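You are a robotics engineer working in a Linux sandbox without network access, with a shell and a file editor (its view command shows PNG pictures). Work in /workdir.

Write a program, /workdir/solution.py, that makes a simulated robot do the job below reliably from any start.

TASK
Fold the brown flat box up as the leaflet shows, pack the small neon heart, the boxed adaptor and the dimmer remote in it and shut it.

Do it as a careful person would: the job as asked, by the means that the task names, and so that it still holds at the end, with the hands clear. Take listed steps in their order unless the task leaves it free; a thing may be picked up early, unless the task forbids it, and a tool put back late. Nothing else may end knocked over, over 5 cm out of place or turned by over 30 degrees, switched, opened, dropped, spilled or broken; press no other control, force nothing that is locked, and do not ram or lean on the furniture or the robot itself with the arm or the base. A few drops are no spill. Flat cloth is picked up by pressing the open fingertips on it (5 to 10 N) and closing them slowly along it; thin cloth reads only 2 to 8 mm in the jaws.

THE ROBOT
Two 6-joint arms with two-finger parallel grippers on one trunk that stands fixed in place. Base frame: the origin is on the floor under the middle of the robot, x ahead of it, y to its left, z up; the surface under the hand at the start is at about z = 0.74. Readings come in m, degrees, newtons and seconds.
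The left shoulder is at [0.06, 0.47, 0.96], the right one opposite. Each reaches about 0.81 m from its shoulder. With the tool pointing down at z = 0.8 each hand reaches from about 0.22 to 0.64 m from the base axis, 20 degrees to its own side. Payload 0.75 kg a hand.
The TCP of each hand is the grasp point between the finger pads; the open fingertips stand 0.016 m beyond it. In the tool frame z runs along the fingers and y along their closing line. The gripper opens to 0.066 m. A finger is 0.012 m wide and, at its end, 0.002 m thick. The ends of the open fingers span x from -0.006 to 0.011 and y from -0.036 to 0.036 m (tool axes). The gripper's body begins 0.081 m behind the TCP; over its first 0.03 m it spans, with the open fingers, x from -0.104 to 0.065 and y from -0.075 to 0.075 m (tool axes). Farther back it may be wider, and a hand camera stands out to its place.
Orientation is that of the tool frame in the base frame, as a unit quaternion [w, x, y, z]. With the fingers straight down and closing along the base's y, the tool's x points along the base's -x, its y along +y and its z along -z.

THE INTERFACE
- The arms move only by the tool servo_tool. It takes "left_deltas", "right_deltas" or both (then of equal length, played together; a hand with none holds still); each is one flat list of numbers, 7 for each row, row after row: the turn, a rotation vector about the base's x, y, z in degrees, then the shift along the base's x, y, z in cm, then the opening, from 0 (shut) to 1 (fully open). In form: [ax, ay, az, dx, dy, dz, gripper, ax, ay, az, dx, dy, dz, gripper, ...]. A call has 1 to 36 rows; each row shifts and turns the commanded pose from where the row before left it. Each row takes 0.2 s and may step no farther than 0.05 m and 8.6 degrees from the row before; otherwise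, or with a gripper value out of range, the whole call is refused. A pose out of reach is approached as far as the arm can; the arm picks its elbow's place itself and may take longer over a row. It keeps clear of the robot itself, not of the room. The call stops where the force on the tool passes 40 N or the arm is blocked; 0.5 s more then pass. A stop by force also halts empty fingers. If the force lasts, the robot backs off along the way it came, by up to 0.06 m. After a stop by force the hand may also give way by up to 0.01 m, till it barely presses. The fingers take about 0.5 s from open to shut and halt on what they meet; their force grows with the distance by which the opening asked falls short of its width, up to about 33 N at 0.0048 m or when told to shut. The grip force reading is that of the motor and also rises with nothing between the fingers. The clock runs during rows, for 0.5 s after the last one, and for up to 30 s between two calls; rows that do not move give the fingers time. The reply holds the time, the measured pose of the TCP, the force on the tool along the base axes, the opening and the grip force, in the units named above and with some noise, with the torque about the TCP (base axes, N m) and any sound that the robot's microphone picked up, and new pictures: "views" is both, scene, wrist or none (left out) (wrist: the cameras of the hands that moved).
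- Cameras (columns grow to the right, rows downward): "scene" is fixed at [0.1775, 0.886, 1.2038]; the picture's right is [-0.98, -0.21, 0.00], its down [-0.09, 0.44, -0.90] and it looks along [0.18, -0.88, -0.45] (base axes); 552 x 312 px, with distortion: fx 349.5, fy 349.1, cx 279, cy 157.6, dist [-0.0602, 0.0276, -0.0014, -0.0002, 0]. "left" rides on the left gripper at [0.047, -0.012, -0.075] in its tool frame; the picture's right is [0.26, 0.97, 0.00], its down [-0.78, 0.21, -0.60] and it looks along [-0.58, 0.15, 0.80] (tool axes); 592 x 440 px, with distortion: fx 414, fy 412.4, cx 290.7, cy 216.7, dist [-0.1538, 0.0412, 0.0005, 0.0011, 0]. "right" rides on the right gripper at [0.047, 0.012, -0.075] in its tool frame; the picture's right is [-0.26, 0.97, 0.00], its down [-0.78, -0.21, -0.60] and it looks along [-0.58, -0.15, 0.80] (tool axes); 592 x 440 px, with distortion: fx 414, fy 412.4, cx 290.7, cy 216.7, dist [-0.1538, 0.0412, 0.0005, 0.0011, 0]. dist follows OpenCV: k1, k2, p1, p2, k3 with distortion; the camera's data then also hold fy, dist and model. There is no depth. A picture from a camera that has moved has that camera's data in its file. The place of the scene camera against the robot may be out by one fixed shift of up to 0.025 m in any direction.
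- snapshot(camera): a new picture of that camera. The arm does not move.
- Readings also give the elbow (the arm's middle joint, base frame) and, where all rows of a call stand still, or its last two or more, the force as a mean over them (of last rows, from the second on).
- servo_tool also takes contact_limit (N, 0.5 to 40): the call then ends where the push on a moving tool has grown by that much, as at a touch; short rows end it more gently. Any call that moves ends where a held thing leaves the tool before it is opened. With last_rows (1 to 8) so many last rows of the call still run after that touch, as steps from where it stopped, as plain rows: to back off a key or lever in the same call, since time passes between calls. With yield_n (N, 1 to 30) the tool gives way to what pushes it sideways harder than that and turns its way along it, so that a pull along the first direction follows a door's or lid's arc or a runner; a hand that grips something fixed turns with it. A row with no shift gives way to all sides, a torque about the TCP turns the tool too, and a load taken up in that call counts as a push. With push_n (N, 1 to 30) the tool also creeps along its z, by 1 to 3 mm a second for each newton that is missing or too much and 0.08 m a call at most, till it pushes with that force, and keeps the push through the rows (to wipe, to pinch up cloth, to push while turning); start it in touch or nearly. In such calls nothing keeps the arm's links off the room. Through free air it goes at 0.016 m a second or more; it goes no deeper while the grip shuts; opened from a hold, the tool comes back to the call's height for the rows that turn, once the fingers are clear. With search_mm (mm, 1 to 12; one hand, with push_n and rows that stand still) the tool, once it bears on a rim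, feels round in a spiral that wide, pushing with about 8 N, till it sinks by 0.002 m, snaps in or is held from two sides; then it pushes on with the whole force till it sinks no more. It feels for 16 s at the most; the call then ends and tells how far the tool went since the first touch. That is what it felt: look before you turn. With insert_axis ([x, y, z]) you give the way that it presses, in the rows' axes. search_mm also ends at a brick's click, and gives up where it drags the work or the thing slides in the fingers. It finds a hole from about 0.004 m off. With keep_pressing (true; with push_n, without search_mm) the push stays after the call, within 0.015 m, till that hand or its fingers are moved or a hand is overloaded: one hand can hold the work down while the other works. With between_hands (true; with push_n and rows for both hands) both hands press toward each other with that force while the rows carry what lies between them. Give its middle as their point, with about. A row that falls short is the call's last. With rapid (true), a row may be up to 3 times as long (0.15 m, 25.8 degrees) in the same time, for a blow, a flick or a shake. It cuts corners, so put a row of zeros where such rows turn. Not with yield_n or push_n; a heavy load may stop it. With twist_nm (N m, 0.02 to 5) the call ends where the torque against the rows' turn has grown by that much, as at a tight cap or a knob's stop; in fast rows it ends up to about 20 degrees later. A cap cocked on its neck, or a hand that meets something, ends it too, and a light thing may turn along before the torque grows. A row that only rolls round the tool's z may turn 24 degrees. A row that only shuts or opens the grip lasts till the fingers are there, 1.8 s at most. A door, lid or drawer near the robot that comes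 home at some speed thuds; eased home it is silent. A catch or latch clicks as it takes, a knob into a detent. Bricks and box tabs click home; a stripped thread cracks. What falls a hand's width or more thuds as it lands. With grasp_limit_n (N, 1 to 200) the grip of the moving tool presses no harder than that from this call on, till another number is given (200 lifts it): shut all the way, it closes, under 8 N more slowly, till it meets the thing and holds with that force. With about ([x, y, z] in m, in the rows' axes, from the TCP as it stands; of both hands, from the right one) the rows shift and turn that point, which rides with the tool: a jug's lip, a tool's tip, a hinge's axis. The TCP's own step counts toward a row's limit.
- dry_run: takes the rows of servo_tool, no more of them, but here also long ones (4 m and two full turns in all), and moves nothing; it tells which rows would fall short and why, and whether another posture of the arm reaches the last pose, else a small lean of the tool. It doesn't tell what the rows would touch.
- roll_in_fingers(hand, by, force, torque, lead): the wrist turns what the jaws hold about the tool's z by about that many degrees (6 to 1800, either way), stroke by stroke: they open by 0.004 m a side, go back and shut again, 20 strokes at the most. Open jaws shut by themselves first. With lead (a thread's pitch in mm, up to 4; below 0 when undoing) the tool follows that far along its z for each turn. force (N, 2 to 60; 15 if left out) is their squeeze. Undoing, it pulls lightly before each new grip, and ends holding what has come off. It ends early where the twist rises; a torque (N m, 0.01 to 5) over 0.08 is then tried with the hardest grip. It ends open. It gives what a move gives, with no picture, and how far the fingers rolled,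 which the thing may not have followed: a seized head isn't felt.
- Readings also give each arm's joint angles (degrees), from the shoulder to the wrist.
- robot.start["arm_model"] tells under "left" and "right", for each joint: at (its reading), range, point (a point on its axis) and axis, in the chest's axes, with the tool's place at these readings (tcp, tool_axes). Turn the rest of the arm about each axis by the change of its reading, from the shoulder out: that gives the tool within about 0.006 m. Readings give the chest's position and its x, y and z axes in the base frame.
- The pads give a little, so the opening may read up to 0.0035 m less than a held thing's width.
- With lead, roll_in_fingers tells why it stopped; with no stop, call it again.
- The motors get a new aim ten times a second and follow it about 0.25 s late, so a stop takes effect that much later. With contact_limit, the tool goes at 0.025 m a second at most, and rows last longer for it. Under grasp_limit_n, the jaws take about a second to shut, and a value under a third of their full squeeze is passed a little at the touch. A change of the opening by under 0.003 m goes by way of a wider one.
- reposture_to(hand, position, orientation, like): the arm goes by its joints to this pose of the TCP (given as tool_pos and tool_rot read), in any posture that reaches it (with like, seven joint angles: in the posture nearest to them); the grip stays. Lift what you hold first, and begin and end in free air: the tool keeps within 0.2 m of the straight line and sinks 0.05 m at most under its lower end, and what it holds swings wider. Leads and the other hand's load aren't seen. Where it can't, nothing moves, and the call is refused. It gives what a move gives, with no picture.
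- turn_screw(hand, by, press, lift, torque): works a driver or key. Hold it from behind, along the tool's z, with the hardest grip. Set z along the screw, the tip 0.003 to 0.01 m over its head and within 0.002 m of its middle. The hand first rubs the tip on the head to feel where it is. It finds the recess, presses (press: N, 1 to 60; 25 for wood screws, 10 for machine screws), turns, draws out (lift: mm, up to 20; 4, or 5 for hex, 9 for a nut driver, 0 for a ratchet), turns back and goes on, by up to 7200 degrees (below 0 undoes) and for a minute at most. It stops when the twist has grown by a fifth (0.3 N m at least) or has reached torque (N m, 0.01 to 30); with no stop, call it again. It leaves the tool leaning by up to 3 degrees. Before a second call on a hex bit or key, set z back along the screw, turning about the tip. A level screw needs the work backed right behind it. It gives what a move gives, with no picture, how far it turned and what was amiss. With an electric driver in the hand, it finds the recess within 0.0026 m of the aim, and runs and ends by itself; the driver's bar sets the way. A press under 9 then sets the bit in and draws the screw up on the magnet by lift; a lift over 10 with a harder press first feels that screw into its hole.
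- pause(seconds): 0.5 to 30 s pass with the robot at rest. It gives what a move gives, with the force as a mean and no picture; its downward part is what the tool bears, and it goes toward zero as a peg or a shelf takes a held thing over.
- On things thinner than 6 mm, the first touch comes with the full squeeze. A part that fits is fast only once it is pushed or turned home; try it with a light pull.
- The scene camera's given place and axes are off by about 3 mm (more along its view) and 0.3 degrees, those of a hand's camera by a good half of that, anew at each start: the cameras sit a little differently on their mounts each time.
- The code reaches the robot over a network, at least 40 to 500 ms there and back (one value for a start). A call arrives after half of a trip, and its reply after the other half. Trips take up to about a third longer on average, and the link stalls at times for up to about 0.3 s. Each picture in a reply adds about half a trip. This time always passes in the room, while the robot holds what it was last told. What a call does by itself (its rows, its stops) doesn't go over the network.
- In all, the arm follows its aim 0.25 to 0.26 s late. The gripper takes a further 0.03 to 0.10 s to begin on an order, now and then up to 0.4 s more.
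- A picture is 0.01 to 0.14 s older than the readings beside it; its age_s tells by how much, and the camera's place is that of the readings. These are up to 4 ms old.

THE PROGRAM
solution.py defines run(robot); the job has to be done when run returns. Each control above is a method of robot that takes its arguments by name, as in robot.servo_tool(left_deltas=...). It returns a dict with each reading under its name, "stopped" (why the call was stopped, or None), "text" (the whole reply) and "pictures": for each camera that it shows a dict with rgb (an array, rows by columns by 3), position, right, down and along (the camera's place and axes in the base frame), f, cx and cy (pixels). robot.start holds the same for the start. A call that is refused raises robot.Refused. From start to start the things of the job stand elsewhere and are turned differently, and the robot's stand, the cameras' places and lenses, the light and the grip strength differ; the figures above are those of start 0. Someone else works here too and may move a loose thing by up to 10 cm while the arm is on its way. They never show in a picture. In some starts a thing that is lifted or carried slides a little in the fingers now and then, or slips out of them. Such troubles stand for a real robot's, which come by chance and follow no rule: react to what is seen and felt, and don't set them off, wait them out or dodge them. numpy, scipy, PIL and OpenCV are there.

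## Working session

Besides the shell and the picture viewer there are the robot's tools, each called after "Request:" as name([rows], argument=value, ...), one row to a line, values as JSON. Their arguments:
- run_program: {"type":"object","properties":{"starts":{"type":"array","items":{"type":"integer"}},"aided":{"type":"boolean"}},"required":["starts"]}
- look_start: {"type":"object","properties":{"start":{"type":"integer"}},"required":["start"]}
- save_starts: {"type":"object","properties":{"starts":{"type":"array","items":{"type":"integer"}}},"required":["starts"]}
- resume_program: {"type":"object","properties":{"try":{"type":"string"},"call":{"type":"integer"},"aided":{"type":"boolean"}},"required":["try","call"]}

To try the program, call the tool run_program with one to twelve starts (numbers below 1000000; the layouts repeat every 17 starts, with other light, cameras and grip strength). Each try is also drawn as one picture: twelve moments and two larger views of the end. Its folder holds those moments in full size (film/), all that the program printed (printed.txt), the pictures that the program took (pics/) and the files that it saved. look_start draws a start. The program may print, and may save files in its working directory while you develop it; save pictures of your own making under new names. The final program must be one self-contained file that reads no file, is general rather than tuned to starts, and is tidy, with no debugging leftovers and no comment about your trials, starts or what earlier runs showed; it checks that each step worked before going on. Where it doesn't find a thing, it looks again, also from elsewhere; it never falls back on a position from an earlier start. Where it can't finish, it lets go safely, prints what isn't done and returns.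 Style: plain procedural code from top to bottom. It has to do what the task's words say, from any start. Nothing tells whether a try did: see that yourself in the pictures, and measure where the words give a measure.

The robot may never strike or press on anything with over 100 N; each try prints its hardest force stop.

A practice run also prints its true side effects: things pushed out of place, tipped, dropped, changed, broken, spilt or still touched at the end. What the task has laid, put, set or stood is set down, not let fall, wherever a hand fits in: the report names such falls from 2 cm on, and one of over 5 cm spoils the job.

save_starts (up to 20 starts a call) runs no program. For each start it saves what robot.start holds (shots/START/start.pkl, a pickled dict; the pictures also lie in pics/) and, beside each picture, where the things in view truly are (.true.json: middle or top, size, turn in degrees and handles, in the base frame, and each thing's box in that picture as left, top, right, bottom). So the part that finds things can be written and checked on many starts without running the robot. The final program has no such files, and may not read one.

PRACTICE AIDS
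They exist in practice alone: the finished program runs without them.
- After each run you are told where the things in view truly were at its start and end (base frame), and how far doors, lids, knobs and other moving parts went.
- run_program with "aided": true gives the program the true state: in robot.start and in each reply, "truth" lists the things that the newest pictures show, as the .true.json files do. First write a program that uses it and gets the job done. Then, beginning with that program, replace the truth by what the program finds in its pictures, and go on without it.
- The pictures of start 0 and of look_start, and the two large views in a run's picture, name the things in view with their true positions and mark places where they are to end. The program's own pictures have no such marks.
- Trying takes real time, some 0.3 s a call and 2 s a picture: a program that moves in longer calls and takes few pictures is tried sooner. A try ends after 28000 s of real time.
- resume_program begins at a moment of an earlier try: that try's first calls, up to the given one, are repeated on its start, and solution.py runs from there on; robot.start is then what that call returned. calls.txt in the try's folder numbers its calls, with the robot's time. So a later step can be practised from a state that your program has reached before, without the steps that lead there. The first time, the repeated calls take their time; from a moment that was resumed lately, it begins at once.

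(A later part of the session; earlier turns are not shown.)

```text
truly, at the start (base frame, m): brown flat box middle [0.35, 0.262, 0.741], turned -14.0 degrees; small neon heart middle [0.524, -0.05, 0.749], turned 124.0 degrees; brown flat box inside top [0.351, 0.263, 0.743], turned -14.0 degrees; boxed adaptor middle [0.392, -0.11, 0.752], turned -176.0 degrees; dimmer remote middle [0.316, -0.011, 0.748], turned -84.0 degrees; brown flat box back wall middle [0.376, 0.367, 0.741], turned to -0.0 degrees (shut 90.0, open 0.0); brown flat box front wall middle [0.325, 0.156, 0.741], turned to -0.0 degrees (shut 90.0, open 0.0); brown flat box right side middle [0.47, 0.233, 0.741], turned to 0.0 degrees (shut 90.0, open 0.0); brown flat box left side middle [0.23, 0.291, 0.741], turned to 0.0 degrees (shut 90.0, open 0.0); brown flat box wall top middle [0.317, 0.127, 0.741], turned to -0.0 degrees (shut 90.0, open 0.0); brown flat box right back ear middle [0.495, 0.337, 0.741], turned to 0.0 degrees (shut 90.0, open 0.0); brown flat box right front ear middle [0.444, 0.128, 0.741], turned to -0.0 degrees (shut 90.0, open 0.0); brown flat box left back ear middle [0.256, 0.395, 0.741], turned to 0.0 degrees (shut 90.0, open 0.0); brown flat box left front ear middle [0.205, 0.186, 0.741], turned to -0.0 degrees (shut 90.0, open 0.0); brown flat box inner wall middle [0.311, 0.099, 0.741], turned to -0.0 degrees (shut 90.0, open 0.0); brown flat box lid middle [0.4, 0.467, 0.741], turned to 0.0 degrees (shut 90.0, open 0.0)
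truly, at the end (base frame, m): brown flat box middle [0.346, 0.058, 0.741], turned 2.0 degrees; small neon heart middle [0.318, 0.095, 0.752], turned 92.0 degrees; boxed adaptor middle [0.387, 0.066, 0.755], turned -88.0 degrees; slotted deck middle [0.425, -0.3, 0.773], turned -90.0 degrees; pink light bar middle [0.29, -0.305, 0.749], turned -90.0 degrees; deck rest middle [0.425, -0.3, 0.75], turned -90.0 degrees; brown flat box wall top middle [0.349, -0.021, 0.794], turned to 92.8 degrees (shut 90.0, open 0.0); brown flat box front wall middle [0.349, -0.024, 0.768], turned to 89.5 degrees (shut 90.0, open 0.0); brown flat box inner wall middle [0.348, -0.017, 0.768], turned to 86.4 degrees (shut 90.0, open 0.0); brown flat box lid flap middle [0.348, -0.012, 0.77], turned to 86.7 degrees (shut 90.0, open 0.0); brown flat box right front ear middle [0.416, -0.018, 0.768], turned to 89.6 degrees (shut 90.0, open 0.0); brown flat box back wall middle [0.342, 0.141, 0.768], turned to 87.6 degrees (shut 90.0, open 0.0); brown flat box left back ear middle [0.275, 0.134, 0.768], turned to 89.5 degrees (shut 90.0, open 0.0); brown flat box right back ear middle [0.41, 0.139, 0.768], turned to 89.5 degrees (shut 90.0, open 0.0); brown flat box lid middle [0.345, 0.065, 0.794], turned to 93.1 degrees (shut 90.0, open 0.0); brown flat box left lid wing middle [0.253, 0.058, 0.773], turned to 88.4 degrees (shut 90.0, open 0.0)
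truly, parts that move: brown flat box back wall turns from 90 (shut) to 0 (open) degrees: -0 at the start, -1.7 to 90.5 on the way, 87.6 at the end; brown flat box front wall turns from 90 (shut) to 0 (open) degrees: -0 at the start, -1.2 to 91.5 on the way, 89.5 at the end; brown flat box right side turns from 90 (shut) to 0 (open) degrees: 0 at the start, 0 to 140.9 on the way, 89.5 at the end; brown flat box left side turns from 90 (shut) to 0 (open) degrees: 0 at the start, 0 to 142.9 on the way, 89.8 at the end; brown flat box wall top turns from 90 (shut) to 0 (open) degrees: -0 at the start, -0.1 to 98.3 on the way, 92.8 at the end; brown flat box right back ear turns from 90 (shut) to 0 (open) degrees: 0 at the start, -10.1 to 150 on the way, 89.5 at the end; brown flat box right front ear turns from 90 (shut) to 0 (open) degrees: -0 at the start, -9.9 to 147.5 on the way, 89.6 at the end; brown flat box left back ear turns from 90 (shut) to 0 (open) degrees: 0 at the start, -14.4 to 149.2 on the way, 89.5 at the end
Once more, because the right hand has landed on something

start 50: the program ran to its end; ended at 1077 s after 527 calls; force stops 0; side effects: none; picture: runs/078_start50/film.png
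truly, at the start (base frame, m): brown flat box middle [0.352, 0.135, 0.741], turned -5.0 degrees; small neon heart middle [0.608, -0.165, 0.749], turned 161.0 degrees; brown flat box inside top [0.352, 0.137, 0.743], turned -5.0 degrees; boxed adaptor middle [0.422, -0.12, 0.752], turned 12.0 degrees; dimmer remote middle [0.319, -0.109, 0.748], turned -68.0 degrees; brown flat box left side middle [0.23, 0.146, 0.741], turned to 0.0 degrees (shut 90.0, open 0.0); brown flat box front wall middle [0.343, 0.027, 0.741], turned to -0.0 degrees (shut 90.0, open 0.0); brown flat box back wall middle [0.362, 0.243, 0.741], turned to -0.0 degrees (shut 90.0, open 0.0); brown flat box wall top middle [0.34, -0.003, 0.741], turned to -0.0 degrees (shut 90.0, open 0.0); brown flat box left front ear middle [0.22, 0.039, 0.741], turned to -0.0 degrees (shut 90.0, open 0.0); brown flat box left back ear middle [0.239, 0.253, 0.741], turned to 0.0 degrees (shut 90.0, open 0.0); brown flat box inner wall middle [0.337, -0.032, 0.741], turned to -0.0 degrees (shut 90.0, open 0.0); brown flat box right side middle [0.475, 0.124, 0.741], turned to 0.0 degrees (shut 90.0, open 0.0); brown flat box right front ear middle [0.465, 0.017, 0.741], turned to -0.0 degrees (shut 90.0, open 0.0); brown flat box right back ear middle [0.484, 0.231, 0.741], turned to 0.0 degrees (shut 90.0, open 0.0); brown flat box lid middle [0.371, 0.345, 0.741], turned to 0.0 degrees (shut 90.0, open 0.0)
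truly, at the end (base frame, m): brown flat box middle [0.344, 0.072, 0.741], turned 0.0 degrees; boxed adaptor middle [0.381, 0.075, 0.755], turned 90.0 degrees; slotted deck middle [0.513, -0.302, 0.773], turned -105.0 degrees; pink light bar middle [0.29, -0.405, 0.749], turned -90.0 degrees; deck rest middle [0.515, -0.298, 0.75], turned -102.0 degrees; green light bar middle [0.245, -0.405, 0.749], turned -90.0 degrees; brown flat box wall top middle [0.345, -0.007, 0.794], turned to 91.6 degrees (shut 90.0, open 0.0); blue light bar middle [0.2, -0.405, 0.749], turned -90.0 degrees; brown flat box front wall middle [0.345, -0.01, 0.768], turned to 89.5 degrees (shut 90.0, open 0.0); brown flat box lid flap middle [0.345, 0.001, 0.774], turned to 86.7 degrees (shut 90.0, open 0.0); brown flat box inner wall middle [0.345, -0.004, 0.768], turned to 88.8 degrees (shut 90.0, open 0.0); brown flat box right front ear middle [0.412, -0.006, 0.768], turned to 89.6 degrees (shut 90.0, open 0.0); brown flat box back wall middle [0.344, 0.154, 0.768], turned to 87.6 degrees (shut 90.0, open 0.0); brown flat box left back ear middle [0.276, 0.149, 0.768], turned to 89.4 degrees (shut 90.0, open 0.0); brown flat box right back ear middle [0.411, 0.151, 0.768], turned to 89.4 degrees (shut 90.0, open 0.0); brown flat box lid middle [0.344, 0.079, 0.795], turned to 91.8 degrees (shut 90.0, open 0.0)
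truly, parts that move: brown flat box left side turns from 90 (shut) to 0 (open) degrees: 0 at the start, 0 to 142.5 on the way, 89.4 at the end; brown flat box front wall turns from 90 (shut) to 0 (open) degrees: -0 at the start, -2.8 to 90.6 on the way, 89.5 at the end; brown flat box back wall turns from 90 (shut) to 0 (open) degrees: -0 at the start, -1.7 to 90.5 on the way, 87.6 at the end; brown flat box wall top turns from 90 (shut) to 0 (open) degrees: -0 at the start, -0.2 to 98.7 on the way, 91.6 at the end; brown flat box left front ear turns from 90 (shut) to 0 (open) degrees: -0 at the start, -13.3 to 148.9 on the way, 89.6 at the end; brown flat box left back ear turns from 90 (shut) to 0 (open) degrees: 0 at the start, -13.5 to 149.2 on the way, 89.4 at the end; brown flat box inner wall turns from 90 (shut) to 0 (open) degrees: -0 at the start, -0 to 109.6 on the way, 88.8 at the end; brown flat box right side turns from 90 (shut) to 0 (open) degrees: 0 at the start, 0 to 141.2 on the way, 89.4 at the end
```

```bash
cd /workdir; ls; ls src dev; wc -l src/*; dev/sm 078
```

```text
dev
pics
runs
shots
solution.py
src
start0
tmp
dev:
base.py
build.py
cov.py
debug.py
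e1.py
e2.py
e3.py
e4.py
e5.py
e6.py
e7.py
e8.py
e9.py
ed.py
f1.py
f2.py
f3.py
f4.py
fake.py
fake_hooks.py
fit0.py
g1.py
g2.py
g3.py
g4.py
h1.py
h2.py
it.py
it0.py
it1.py
it2.py
it3.py
k1.py
k2.py
k3.py
kin.py
lg
lib.py
m.py
mv.py
pk.py
pv.py
rect.py
sm
steps.py
steps_052.py
views.py
vt.py
x1.py
x2.py
x3.py
x4.py
y1.py

src:
10_head.py
20_model.py
30_arms.py
40_see.py
45_look.py
50_fold.py
55_items.py
60_pack.py
70_shut.py
90_run.py
   44 src/10_head.py
  123 src/20_model.py
  266 src/30_arms.py
  227 src/40_see.py
  192 src/45_look.py
  466 src/50_fold.py
   83 src/55_items.py
  218 src/60_pack.py
   98 src/70_shut.py
   53 src/90_run.py
 1770 total
--- runs/078_start35
--- runs/078_start38
16 !!428  the dimmer remote is not in the hand
--- runs/078_start39
06 !!216  the front wall does not stay bent
07 !!263  the inner wall does not come down
07 !!317  the tabs do not click home
07 !!377  the tabs do not click home
07 !!430 gave up the tabs do not click home
--- runs/078_start41
02 #109 t167 l [-114.7  -21.7   23.3] e[-5.6 -0.8  4.2] F[-4.  2. 10.] w62.9 N0  stopped in row 3 (left hand): the force on the tool passed its limit at 40 N ; 
02 !!109  the left hand was stopped (stopped in row 3 (left hand): the force on the tool passed its limit at 40 N ; )
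--- runs/078_start43
14 !!377  the neon heart is not where it was
--- runs/078_start44
07 !!260  the inner wall does not come down
--- runs/078_start45
00 #10 t16 l [43.8 66.6  2.5] e[-47.1 -36.    0. ] F[0. 0. 4.] w30.1 N0  stopped in row 5 (left hand): the force on the tool passed its limit at 40 N ; 
00 !!10  the left hand was stopped (stopped in row 5 (left hand): the force on the tool passed its limit at 40 N ; ) l97:0.98 l168:0.95
02 #121 t170 l [-116.2  -18.1   26.9] e[ 15.5   0.  -67.9] F[-1. -0.  1.] w39.1 N0  stopped in row 3 (left hand): the force on the tool passed its limit at 40 N ; 
02 !!121  the left hand was stopped (stopped in row 3 (left hand): the force on the tool passed its limit at 40 N ; )
--- runs/078_start46
07 !!258  the inner wall does not come down
--- runs/078_start49
14 !!387  the right hand has landed on something
--- runs/078_start50
```

```bash
cd /workdir; cat src/10_head.py src/20_model.py src/30_arms.py
```

```text
"""Fold a flat mailer box, pack three things in it and shut it."""
import re

import cv2
import numpy as np
from scipy.ndimage import map_coordinates
from scipy.spatial.transform import Rotation

MM = 0.001
HANDS = ('left', 'right')
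OTHER = {'left': 'right', 'right': 'left'}
UP = np.array([0., 0., 1.])
DOWN = -UP
W = {}  # all that the program knows: readings, arm states and the estimate of the box


class Trouble(Exception):
    """A step that cannot be done."""


def unit(v):
    v = np.asarray(v, float)
    return v / np.linalg.norm(v)


def turn(axis, degrees):
    return spin(unit(axis) * np.radians(degrees))


def spin(vector):
    return cv2.Rodrigues(np.asarray(vector, float))[0]


def unspin(matrix):
    return Rotation.from_matrix(matrix).as_rotvec()


def sin(degrees):
    return np.sin(np.radians(degrees))


def cos(degrees):
    return np.cos(np.radians(degrees))


# ---------------------------------------------------------------- the box
# Box frame: origin on the table under the middle of the floor panel, v towards the lid, u across.
# Each panel: parent, a point on its crease, the crease's axis and the flat outline (mm).

CARD = 3.0


def mirrored(half):
    return half + [(-u, v) for u, v in reversed(half)]


def make_panels():
    panels = {
        'floor': (None, (0, 0), (1, 0), mirrored([(96.5, -81.7), (96.5, 81.7)])),
        'front': ('floor', (0, -81.7), (-1, 0), mirrored([(96.5, -134.7), (96.5, -81.7)])),
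        'top': ('front', (0, -134.7), (-1, 0), mirrored([(93.3, -141.6), (93.6, -134.7)])),
        'inner': ('top', (0, -141.6), (-1, 0), mirrored([(91, -192.8), (93.3, -141.6)])),
        'back': ('floor', (0, 81.7), (1, 0), mirrored([(96.5, 81.7), (96.5, 134.7)])),
        'lid': ('back', (0, 134.7), (1, 0), mirrored([(92.2, 134.7), (92.2, 287.5)])),
        'flap': ('lid', (0, 287.5), (1, 0), mirrored([(87.5, 287.5), (75.6, 333)]))}
    ear = [(99, 78.3), (147.8, 78.3), (147.8, 118.5), (137.8, 138.4), (99, 138.4)]
    wing = [(92.2, 140), (97.9, 141.1), (113, 151.5), (126.3, 169.8), (137.1, 190.8), (137.1, 264), (92.2, 281.8)]
    tab = [(35.5, -192.8), (36.5, -195.8), (69, -195.8), (70, -192.8)]
    side = [(96.5, -78.3), (149.7, -78.3), (149.7, 78.3), (96.5, 78.3)]
    for s, tag in ((1, '+'), (-1, '-')):
        panels['side' + tag] = ('floor', (96.5 * s, 0), (0, -s), [(u * s, v) for u, v in side][::s])
        panels['front ear' + tag] = ('side' + tag, (0, -78.3), (-1, 0), [(u * s, -v) for u, v in ear][::-s])
        panels['back ear' + tag] = ('side' + tag, (0, 78.3), (1, 0), [(u * s, v) for u, v in ear][::s])
        panels['wing' + tag] = ('lid', (92.2 * s, 0), (0, -s), [(u * s, v) for u, v in wing][::s])
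        panels['tab' + tag] = ('inner', (0, -192.8), (-1, 0), [(u * s, v) for u, v in tab][::s])
    return panels


PANELS = make_panels()
CREASES = list(PANELS)[1:]
CORNERS = {name: np.array([(u, v, CARD / 2) for u, v in panel[3]]) * MM for name, panel in PANELS.items()}


def faces(corners):
    """The outward normals of a panel's faces, and their distances from the origin."""
    normals = np.array([unit(np.cross(b - a, UP)) for a, b in zip(corners, np.roll(corners, -1, 0))])
    return np.vstack([normals, UP, -UP]), np.r_[np.sum(normals * corners, 1), CARD * MM, 0]


def rim(corners):
    """Points along the edges of both faces of a panel, and the edges' directions there."""
    points, ways = [], []
    for a, b in zip(corners, np.roll(corners, -1, 0)):
        count = int(np.linalg.norm(b - a) / (4 * MM))
        for t in (np.arange(count) + 0.5) / count:
            points += [a + (b - a) * t + UP * CARD / 2 * MM * side for side in (-1, 1)]
            ways += [unit(b - a)] * 2
    return np.array(points), np.array(ways)


FACES = {name: faces(corners) for name, corners in CORNERS.items()}
RIMS = {name: rim(corners) for name, corners in CORNERS.items()}

# Layout of the estimate: box x, y, yaw, table height; for each hand its joints' zero errors
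# and its camera's mounting error; the creases' angles; the play of the arm in one picture.
BOX, POSE = slice(0, 4), slice(0, 3)
ZEROS = {'left': slice(4, 10), 'right': slice(16, 22)}
MOUNT = {'left': slice(10, 16), 'right': slice(22, 28)}
ANGLE = {name: 28 + i for i, name in enumerate(CREASES)}
PLAY = slice(28 + len(CREASES), 34 + len(CREASES))
SIZE = PLAY.stop


def box_frame():
    return W['x'][[0, 1, 3]], spin(W['x'][2] * UP)


def angle(name):
    return np.degrees(W['x'][ANGLE[name]])


def sided(name, s):
    """The name of the panel of that kind on the side s (1 or -1) of the box."""
    return name + ('+' if s > 0 else '-')


def at(u, v, w):
    """The place in the room of a point given in mm in the box frame."""
    origin, axes = box_frame()
    return origin + axes @ np.array([u, v, w]) * MM


def in_box(place):
    origin, axes = box_frame()
    return (place - origin) @ axes / MM


def along(u, v, w):
    """The direction in the room of a direction in the box frame."""
    return box_frame()[1] @ unit([u, v, w])


def panel_frames(x):
    """For each panel the rigid motion (matrix, shift) from flat coordinates (m) to the room.
    x is one estimate or a stack of them."""
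    frames = {'floor': (Rotation.from_rotvec(x[..., 2:3] * UP).as_matrix(), x[..., [0, 1, 3]])}
    for name in CREASES:
        parent, point, axis, _ = PANELS[name]
        pivot = np.array([*point, CARD / 2]) * MM
        fold = Rotation.from_rotvec(x[..., ANGLE[name], None] * np.array([*axis, 0])).as_matrix()
        matrix, shift = frames[parent]
        frames[name] = (matrix @ fold, shift + (matrix @ (pivot - fold @ pivot)[..., None])[..., 0])
    return frames


def folded(angles):
    """The panels' frames if some creases stood at other angles (degrees)."""
    x = W['x'].copy()
    for name, degrees in angles.items():
        x[ANGLE[name]] = np.radians(degrees)
    return panel_frames(x)


def on(frames, name, u, v, w):
    """The place in the room of a point of a panel, given in mm as it lies in the flat blank."""
    matrix, shift = frames[name]
    return matrix @ np.array([u, v, w]) * MM + shift

# ---------------------------------------------------------------- the arms

JOINTS = [0, 1, 3, 4, 5, 6]
OPENING = 0.066
TIP = np.array([0.005, 0., 0.0175])  # middle between the fingers' ends, in the tool frame
LEAST = np.radians([-180, -180, 22, -180, -180, -180])  # the elbow is kept from stretching fully
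SAG = np.radians([0., -0.3, 1.0, 0., -0.45, 0.])  # how far the joints rest from their aim
STICK = np.radians([0.22, 0.8, 0.55, 0.1, 0.25, 0.35])  # how far they trail it through friction
STIFFNESS = np.degrees([1.5, 2.9, 2.3, 0.8, 2.2, 0.25])  # N m per radian


def read_pose(hand):
    reading = W['reading']
    w, x, y, z = reading[hand + '_tool_rot']
    return np.array(reading[hand + '_tool_pos']), Rotation.from_quat([x, y, z, w]).as_matrix()


def set_up_arms(start):
    chest, axes = np.array(start['chest position']), np.array(start['chest axes'])
    for hand in HANDS:
        model, camera, (tcp, tool) = start['arm_model'][hand], start['pictures'][hand], read_pose(hand)
        view = Rotation.from_matrix(np.column_stack([camera['right'], camera['down'], camera['along']])).as_matrix()
        joint_axes = np.array(model['axis'])[JOINTS] @ axes
        W[hand] = {
            'home': np.radians(model['at'])[JOINTS], 'range': np.radians(model['range'])[JOINTS],
            'points': chest + np.array(model['point'])[JOINTS] @ axes,
            'axes': joint_axes / np.linalg.norm(joint_axes, axis=1)[:, None],
            'tcp': chest + np.array(model['tcp']) @ axes,
            'tool': Rotation.from_matrix((np.array(model['tool_axes']) @ axes).T).as_matrix(),
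            'camera': ((camera['position'] - tcp) @ tool, tool.T @ view), 'white': table_colour(camera), 'grip': 1.0}
        forget_aim(hand)


def forward(hand, q):
    """The TCP's place, the tool's axes and the Jacobian at joint angles q."""
    arm = W[hand]
    matrix, shift, points, axes = np.eye(3), np.zeros(3), [], []
    for point, axis, angle in zip(arm['points'], arm['axes'], q - arm['home']):
        points.append(matrix @ point + shift)
        axes.append(matrix @ axis)
        step = spin(axes[-1] * angle)
        matrix, shift = step @ matrix, step @ (shift - points[-1]) + points[-1]
    tcp = matrix @ arm['tcp'] + shift
    return tcp, matrix @ arm['tool'], np.vstack([np.cross(axes, tcp - np.array(points)).T, np.array(axes).T])


def inverse(hand, tcp, axes, q):
    """Joint angles near q that reach a pose, and by how much (m) they miss it."""
    weight = np.array([1, 1, 1, 0.1, 0.1, 0.1])
    low, high = W[hand]['range'].T
    low = np.maximum(low, LEAST)
    for _ in range(40):
        place, tool, jacobian = forward(hand, q)
        miss = np.r_[tcp - place, unspin(axes @ tool.T)] * weight
        if np.linalg.norm(miss) < 3e-5:
            break
        jacobian = jacobian * weight[:, None]
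        step = np.linalg.solve(jacobian.T @ jacobian + 1e-5 * np.eye(6), jacobian.T @ miss)
        q = np.clip(q + step * min(1, 0.3 / np.abs(step).max()), low + 0.02, high - 0.02)
    return q, np.linalg.norm(miss)


def motor_angles(hand):
    """The joint readings, refined with the finer reading of the tool's pose."""
    q = np.radians(W['reading'][hand + '_joint angles'])[JOINTS]
    place, tool, jacobian = forward(hand, q)
    tcp, axes = read_pose(hand)
    weight = np.array([1, 1, 1, 0.1, 0.1, 0.1])
    jacobian = jacobian * weight[:, None]
    miss = np.r_[tcp - place, unspin(axes @ tool.T)] * weight
    return q + np.linalg.solve(jacobian.T @ jacobian + 3e-3 * np.eye(6), jacobian.T @ miss)


def tip_point(side):
    """A point on the line between the fingers' ends, so many mm from its middle, in the tool frame."""
    return TIP + [0, side * MM, 0]


def tip_pose(hand, side=0):
    """Where the fingers' ends truly are, and the tool's true axes."""
    tcp, axes, _ = forward(hand, motor_angles(hand) + W['x'][ZEROS[hand]])
    return tcp + axes @ tip_point(side), axes


def width(hand):
    return W['reading'][hand + '_gripper_width'] / MM


def tool_axes(pointing, closing):
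    """Tool axes with the fingers along 'pointing' and their closing line near 'closing'."""
    z = unit(pointing)
    x = unit(np.cross(closing, z))
    return np.column_stack([x, np.cross(z, x), z])


def stop(place, axes, gap=None, speed=150, press=None, side=0, swing=False):
    """One waypoint: the tips' place, the tool's axes, the opening (mm), the speed to it (mm/s), the force (N)
    with which the tips press there, which point between the tips is meant, and whether the arm may swing there
    by its joints instead of going straight."""
    return {'place': np.array(place), 'axes': axes, 'gap': gap, 'speed': speed, 'tip': tip_point(side),
            'press': np.zeros(3) if press is None else np.array(press), 'swing': swing}


def box_stop(u, v, w, pointing=DOWN, closing=(1, 0, 0), **options):
    """A waypoint given in the box frame."""
    return stop(at(u, v, w), tool_axes(along(*pointing), along(*closing)), **options)


def posture(hand, point):
    """Joint angles that reach a waypoint with the forearm upright, or None."""
    tcp = point['place'] - point['axes'] @ point['tip']
    x, y, _ = tcp - 0.15 * point['axes'][:, 2] - W[hand]['points'][0]
    waist = np.degrees(np.arctan2(y, x)) * (-1 if hand == 'left' else 1)
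    for roll in (0, 110, -110):
        q, miss = inverse(hand, tcp, point['axes'], np.radians([waist, 25, 95, 0, 60, roll]))
        if miss < 0.001:
            return q
    return None


def straight(hand, q, point, least):
    """The joint angles along a straight way to a waypoint."""
    tcp, axes, _ = forward(hand, q)
    place = tcp + axes @ point['tip']
    shift, twist = point['place'] - place, unspin(point['axes'] @ axes.T)
    pace = point['speed'] * MM * 0.2
    count = int(np.ceil(max(np.linalg.norm(shift) / pace, np.linalg.norm(twist) / min(0.11, pace * 12), least) - 0.02))
    path = []
    for t in np.arange(1, count + 1) / count:
        tool = spin(twist * t) @ axes
        q, miss = inverse(hand, place + shift * t - tool @ point['tip'], tool, q)
        if miss > 0.004:
            raise Trouble(f'the {hand} hand cannot reach {point["place"].round(3)}')
        path.append(q)
    return path


def swinging(hand, q, point, least):
    """The joint angles along a swing of the joints to a waypoint."""
    goal = posture(hand, point)
    if goal is None:
        raise Trouble(f'the {hand} hand cannot reach {point["place"].round(3)}')
    rates = [forward(hand, q + (goal - q) * t)[2] @ (goal - q) for t in (0, 0.5, 1)]
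    count = int(np.ceil(max(least, *(max(np.linalg.norm(r[:3]) / 0.04, np.linalg.norm(r[3:]) / 0.135) for r in rates))))
    return [q + (goal - q) * t for t in np.arange(1, count + 1) / count]


def plan(hand, stops):
    """Cut a path into rows: the motors' angles, the opening and the force for each."""
    arm = W[hand]
    zeros = W['x'][ZEROS[hand]]
    q, grip, press, rows = arm['goal'] + zeros, arm['grip'], arm['press'], []
    for point in stops:
        new_grip = grip if point['gap'] is None else min(1.0, point['gap'] * MM / OPENING)
        least = max(abs(new_grip - grip) / 0.5, np.linalg.norm(point['press'] - press) / 6, 0.5)
        path = (swinging if point['swing'] else straight)(hand, q, point, least)
        for t, q in zip(np.arange(1, len(path) + 1) / len(path), path):
            rows.append((q - zeros, grip + (new_grip - grip) * t, press + (point['press'] - press) * t, point['tip']))
        grip, press = new_grip, point['press']
    return rows


def deltas(hand, rows):
    """Turn planned rows into servo_tool's rows, leading each joint by its sag and friction."""
    arm = W[hand]
    before, out = arm['goal'], []
    for q, grip, press, tip in rows:
        arm['lead'] = np.clip(arm['lead'] + 6 * (q - before), -STICK, STICK)
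        _, axes, jacobian = forward(hand, q)
        torques = jacobian.T @ np.r_[press, np.cross(axes @ tip, press)]
        tcp, axes, _ = forward(hand, q + arm['lead'] - SAG + torques / STIFFNESS)
        shift, swing = tcp - arm['aim'][0], unspin(axes @ arm['aim'][1].T)
        part = min(1, 0.049 / max(np.linalg.norm(shift), 1e-9), np.radians(8.5) / max(np.linalg.norm(swing), 1e-9))
        arm['aim'] = (arm['aim'][0] + shift * part, spin(swing * part) @ arm['aim'][1])
        out += [*np.degrees(swing * part), *(shift * part * 100), grip]
        before = q
        arm.update(goal=q, grip=grip, press=press)
    return [float(value) for value in out]


def forget_aim(hand):
    """After a stop the robot goes on from where the arm stands."""
    W[hand].update(aim=read_pose(hand), goal=motor_angles(hand), lead=SAG.copy(), press=np.zeros(3))


def count_clicks(reply):
    W['clicks'] += sum(line.count('click') for line in reply['text'].splitlines() if line.startswith('heard'))


def listen(reading):
    W['reading'] = reading
    count_clicks(reading)


def wait(seconds):
    listen(W['robot'].pause(seconds=seconds))


def work(hand, *stops, **options):
    """Follow a path on which the hand may touch things."""
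    rows, first = plan(hand, stops), 0
    while first < len(rows):
        listen(W['robot'].servo_tool(**{hand + '_deltas': deltas(hand, rows[first:first + 36])}, **options))
        debug_call(hand)
        text = W['reading']['text']
        if not W['reading']['stopped'] and 'out of reach' not in text:
            first += 36
            continue
        forget_aim(hand)
        left_tool = re.search(r'stopped in row (\d+).*held thing left', text)
        if not left_tool:
            raise Trouble(f'the {hand} hand was stopped ({W["reading"]["stopped"] or "out of reach"})')
        first += max(1, int(left_tool[1]) - 1)


def go(hand, *stops, **options):
    """Follow a path that ends in free air, so that what the hand misses its goal by is an error of the aim."""
    work(hand, *stops, **options)
    arm, q = W[hand], motor_angles(hand)
    arm.update(aim=forward(hand, q + arm['lead'] - SAG)[:2], goal=q)


def set_jaws(hand, gap, **options):
    """Open or shut the jaws and leave the arm as it is."""
    tcp, axes, _ = forward(hand, W[hand]['goal'] + W['x'][ZEROS[hand]])
    work(hand, *[stop(tcp + axes @ TIP, axes, gap, press=W[hand]['press'])] * 2, **options)


def miss(hand, point):
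    """How far (mm, along the room's axes) the tips are from a waypoint."""
    place, axes = tip_pose(hand)
    return (place + axes @ (point['tip'] - TIP) - point['place']) / MM


def settle(hand, point, within=1.5):
    """Go to a waypoint in free air and correct till the tips are within so many mm of it, sideways."""
    for _ in range(4):
        go(hand, point)
        if np.linalg.norm(miss(hand, point)[:2]) < within:
            break


def enter(hand, point, within=6):
    """Move the fingers in beside something, and make sure that they have not landed on it."""
    work(hand, point)
    if abs(miss(hand, point) @ point['axes'][:, 2]) > within:
        raise Trouble(f'the {hand} hand has landed on something')


def stay(hand):
    """Let the next path begin where the hand has got to."""
    W[hand]['goal'] = motor_angles(hand)


def touched(hand, side, way, point, spread):
    """Correct the estimate: a fingertip touches a plane of the box frame, given by its normal and a point."""
    q = motor_angles(hand)
    tcp, axes, jacobian = forward(hand, q + W['x'][ZEROS[hand]])
    lever = axes @ tip_point(side)
    slope = np.zeros(SIZE)
    slope[ZEROS[hand]] = np.r_[way, np.cross(lever, way)] @ jacobian
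    slope[BOX] = -way[0], -way[1], -np.cross(tcp + lever - box_frame()[0], way)[2], -way[2]
    gain = W['P'] @ slope / (slope @ W['P'] @ slope + (spread * MM) ** 2)
    W['x'] = W['x'] + gain * (way @ (point - tcp - lever))
    W['P'] = W['P'] - np.outer(gain, slope @ W['P'])
```

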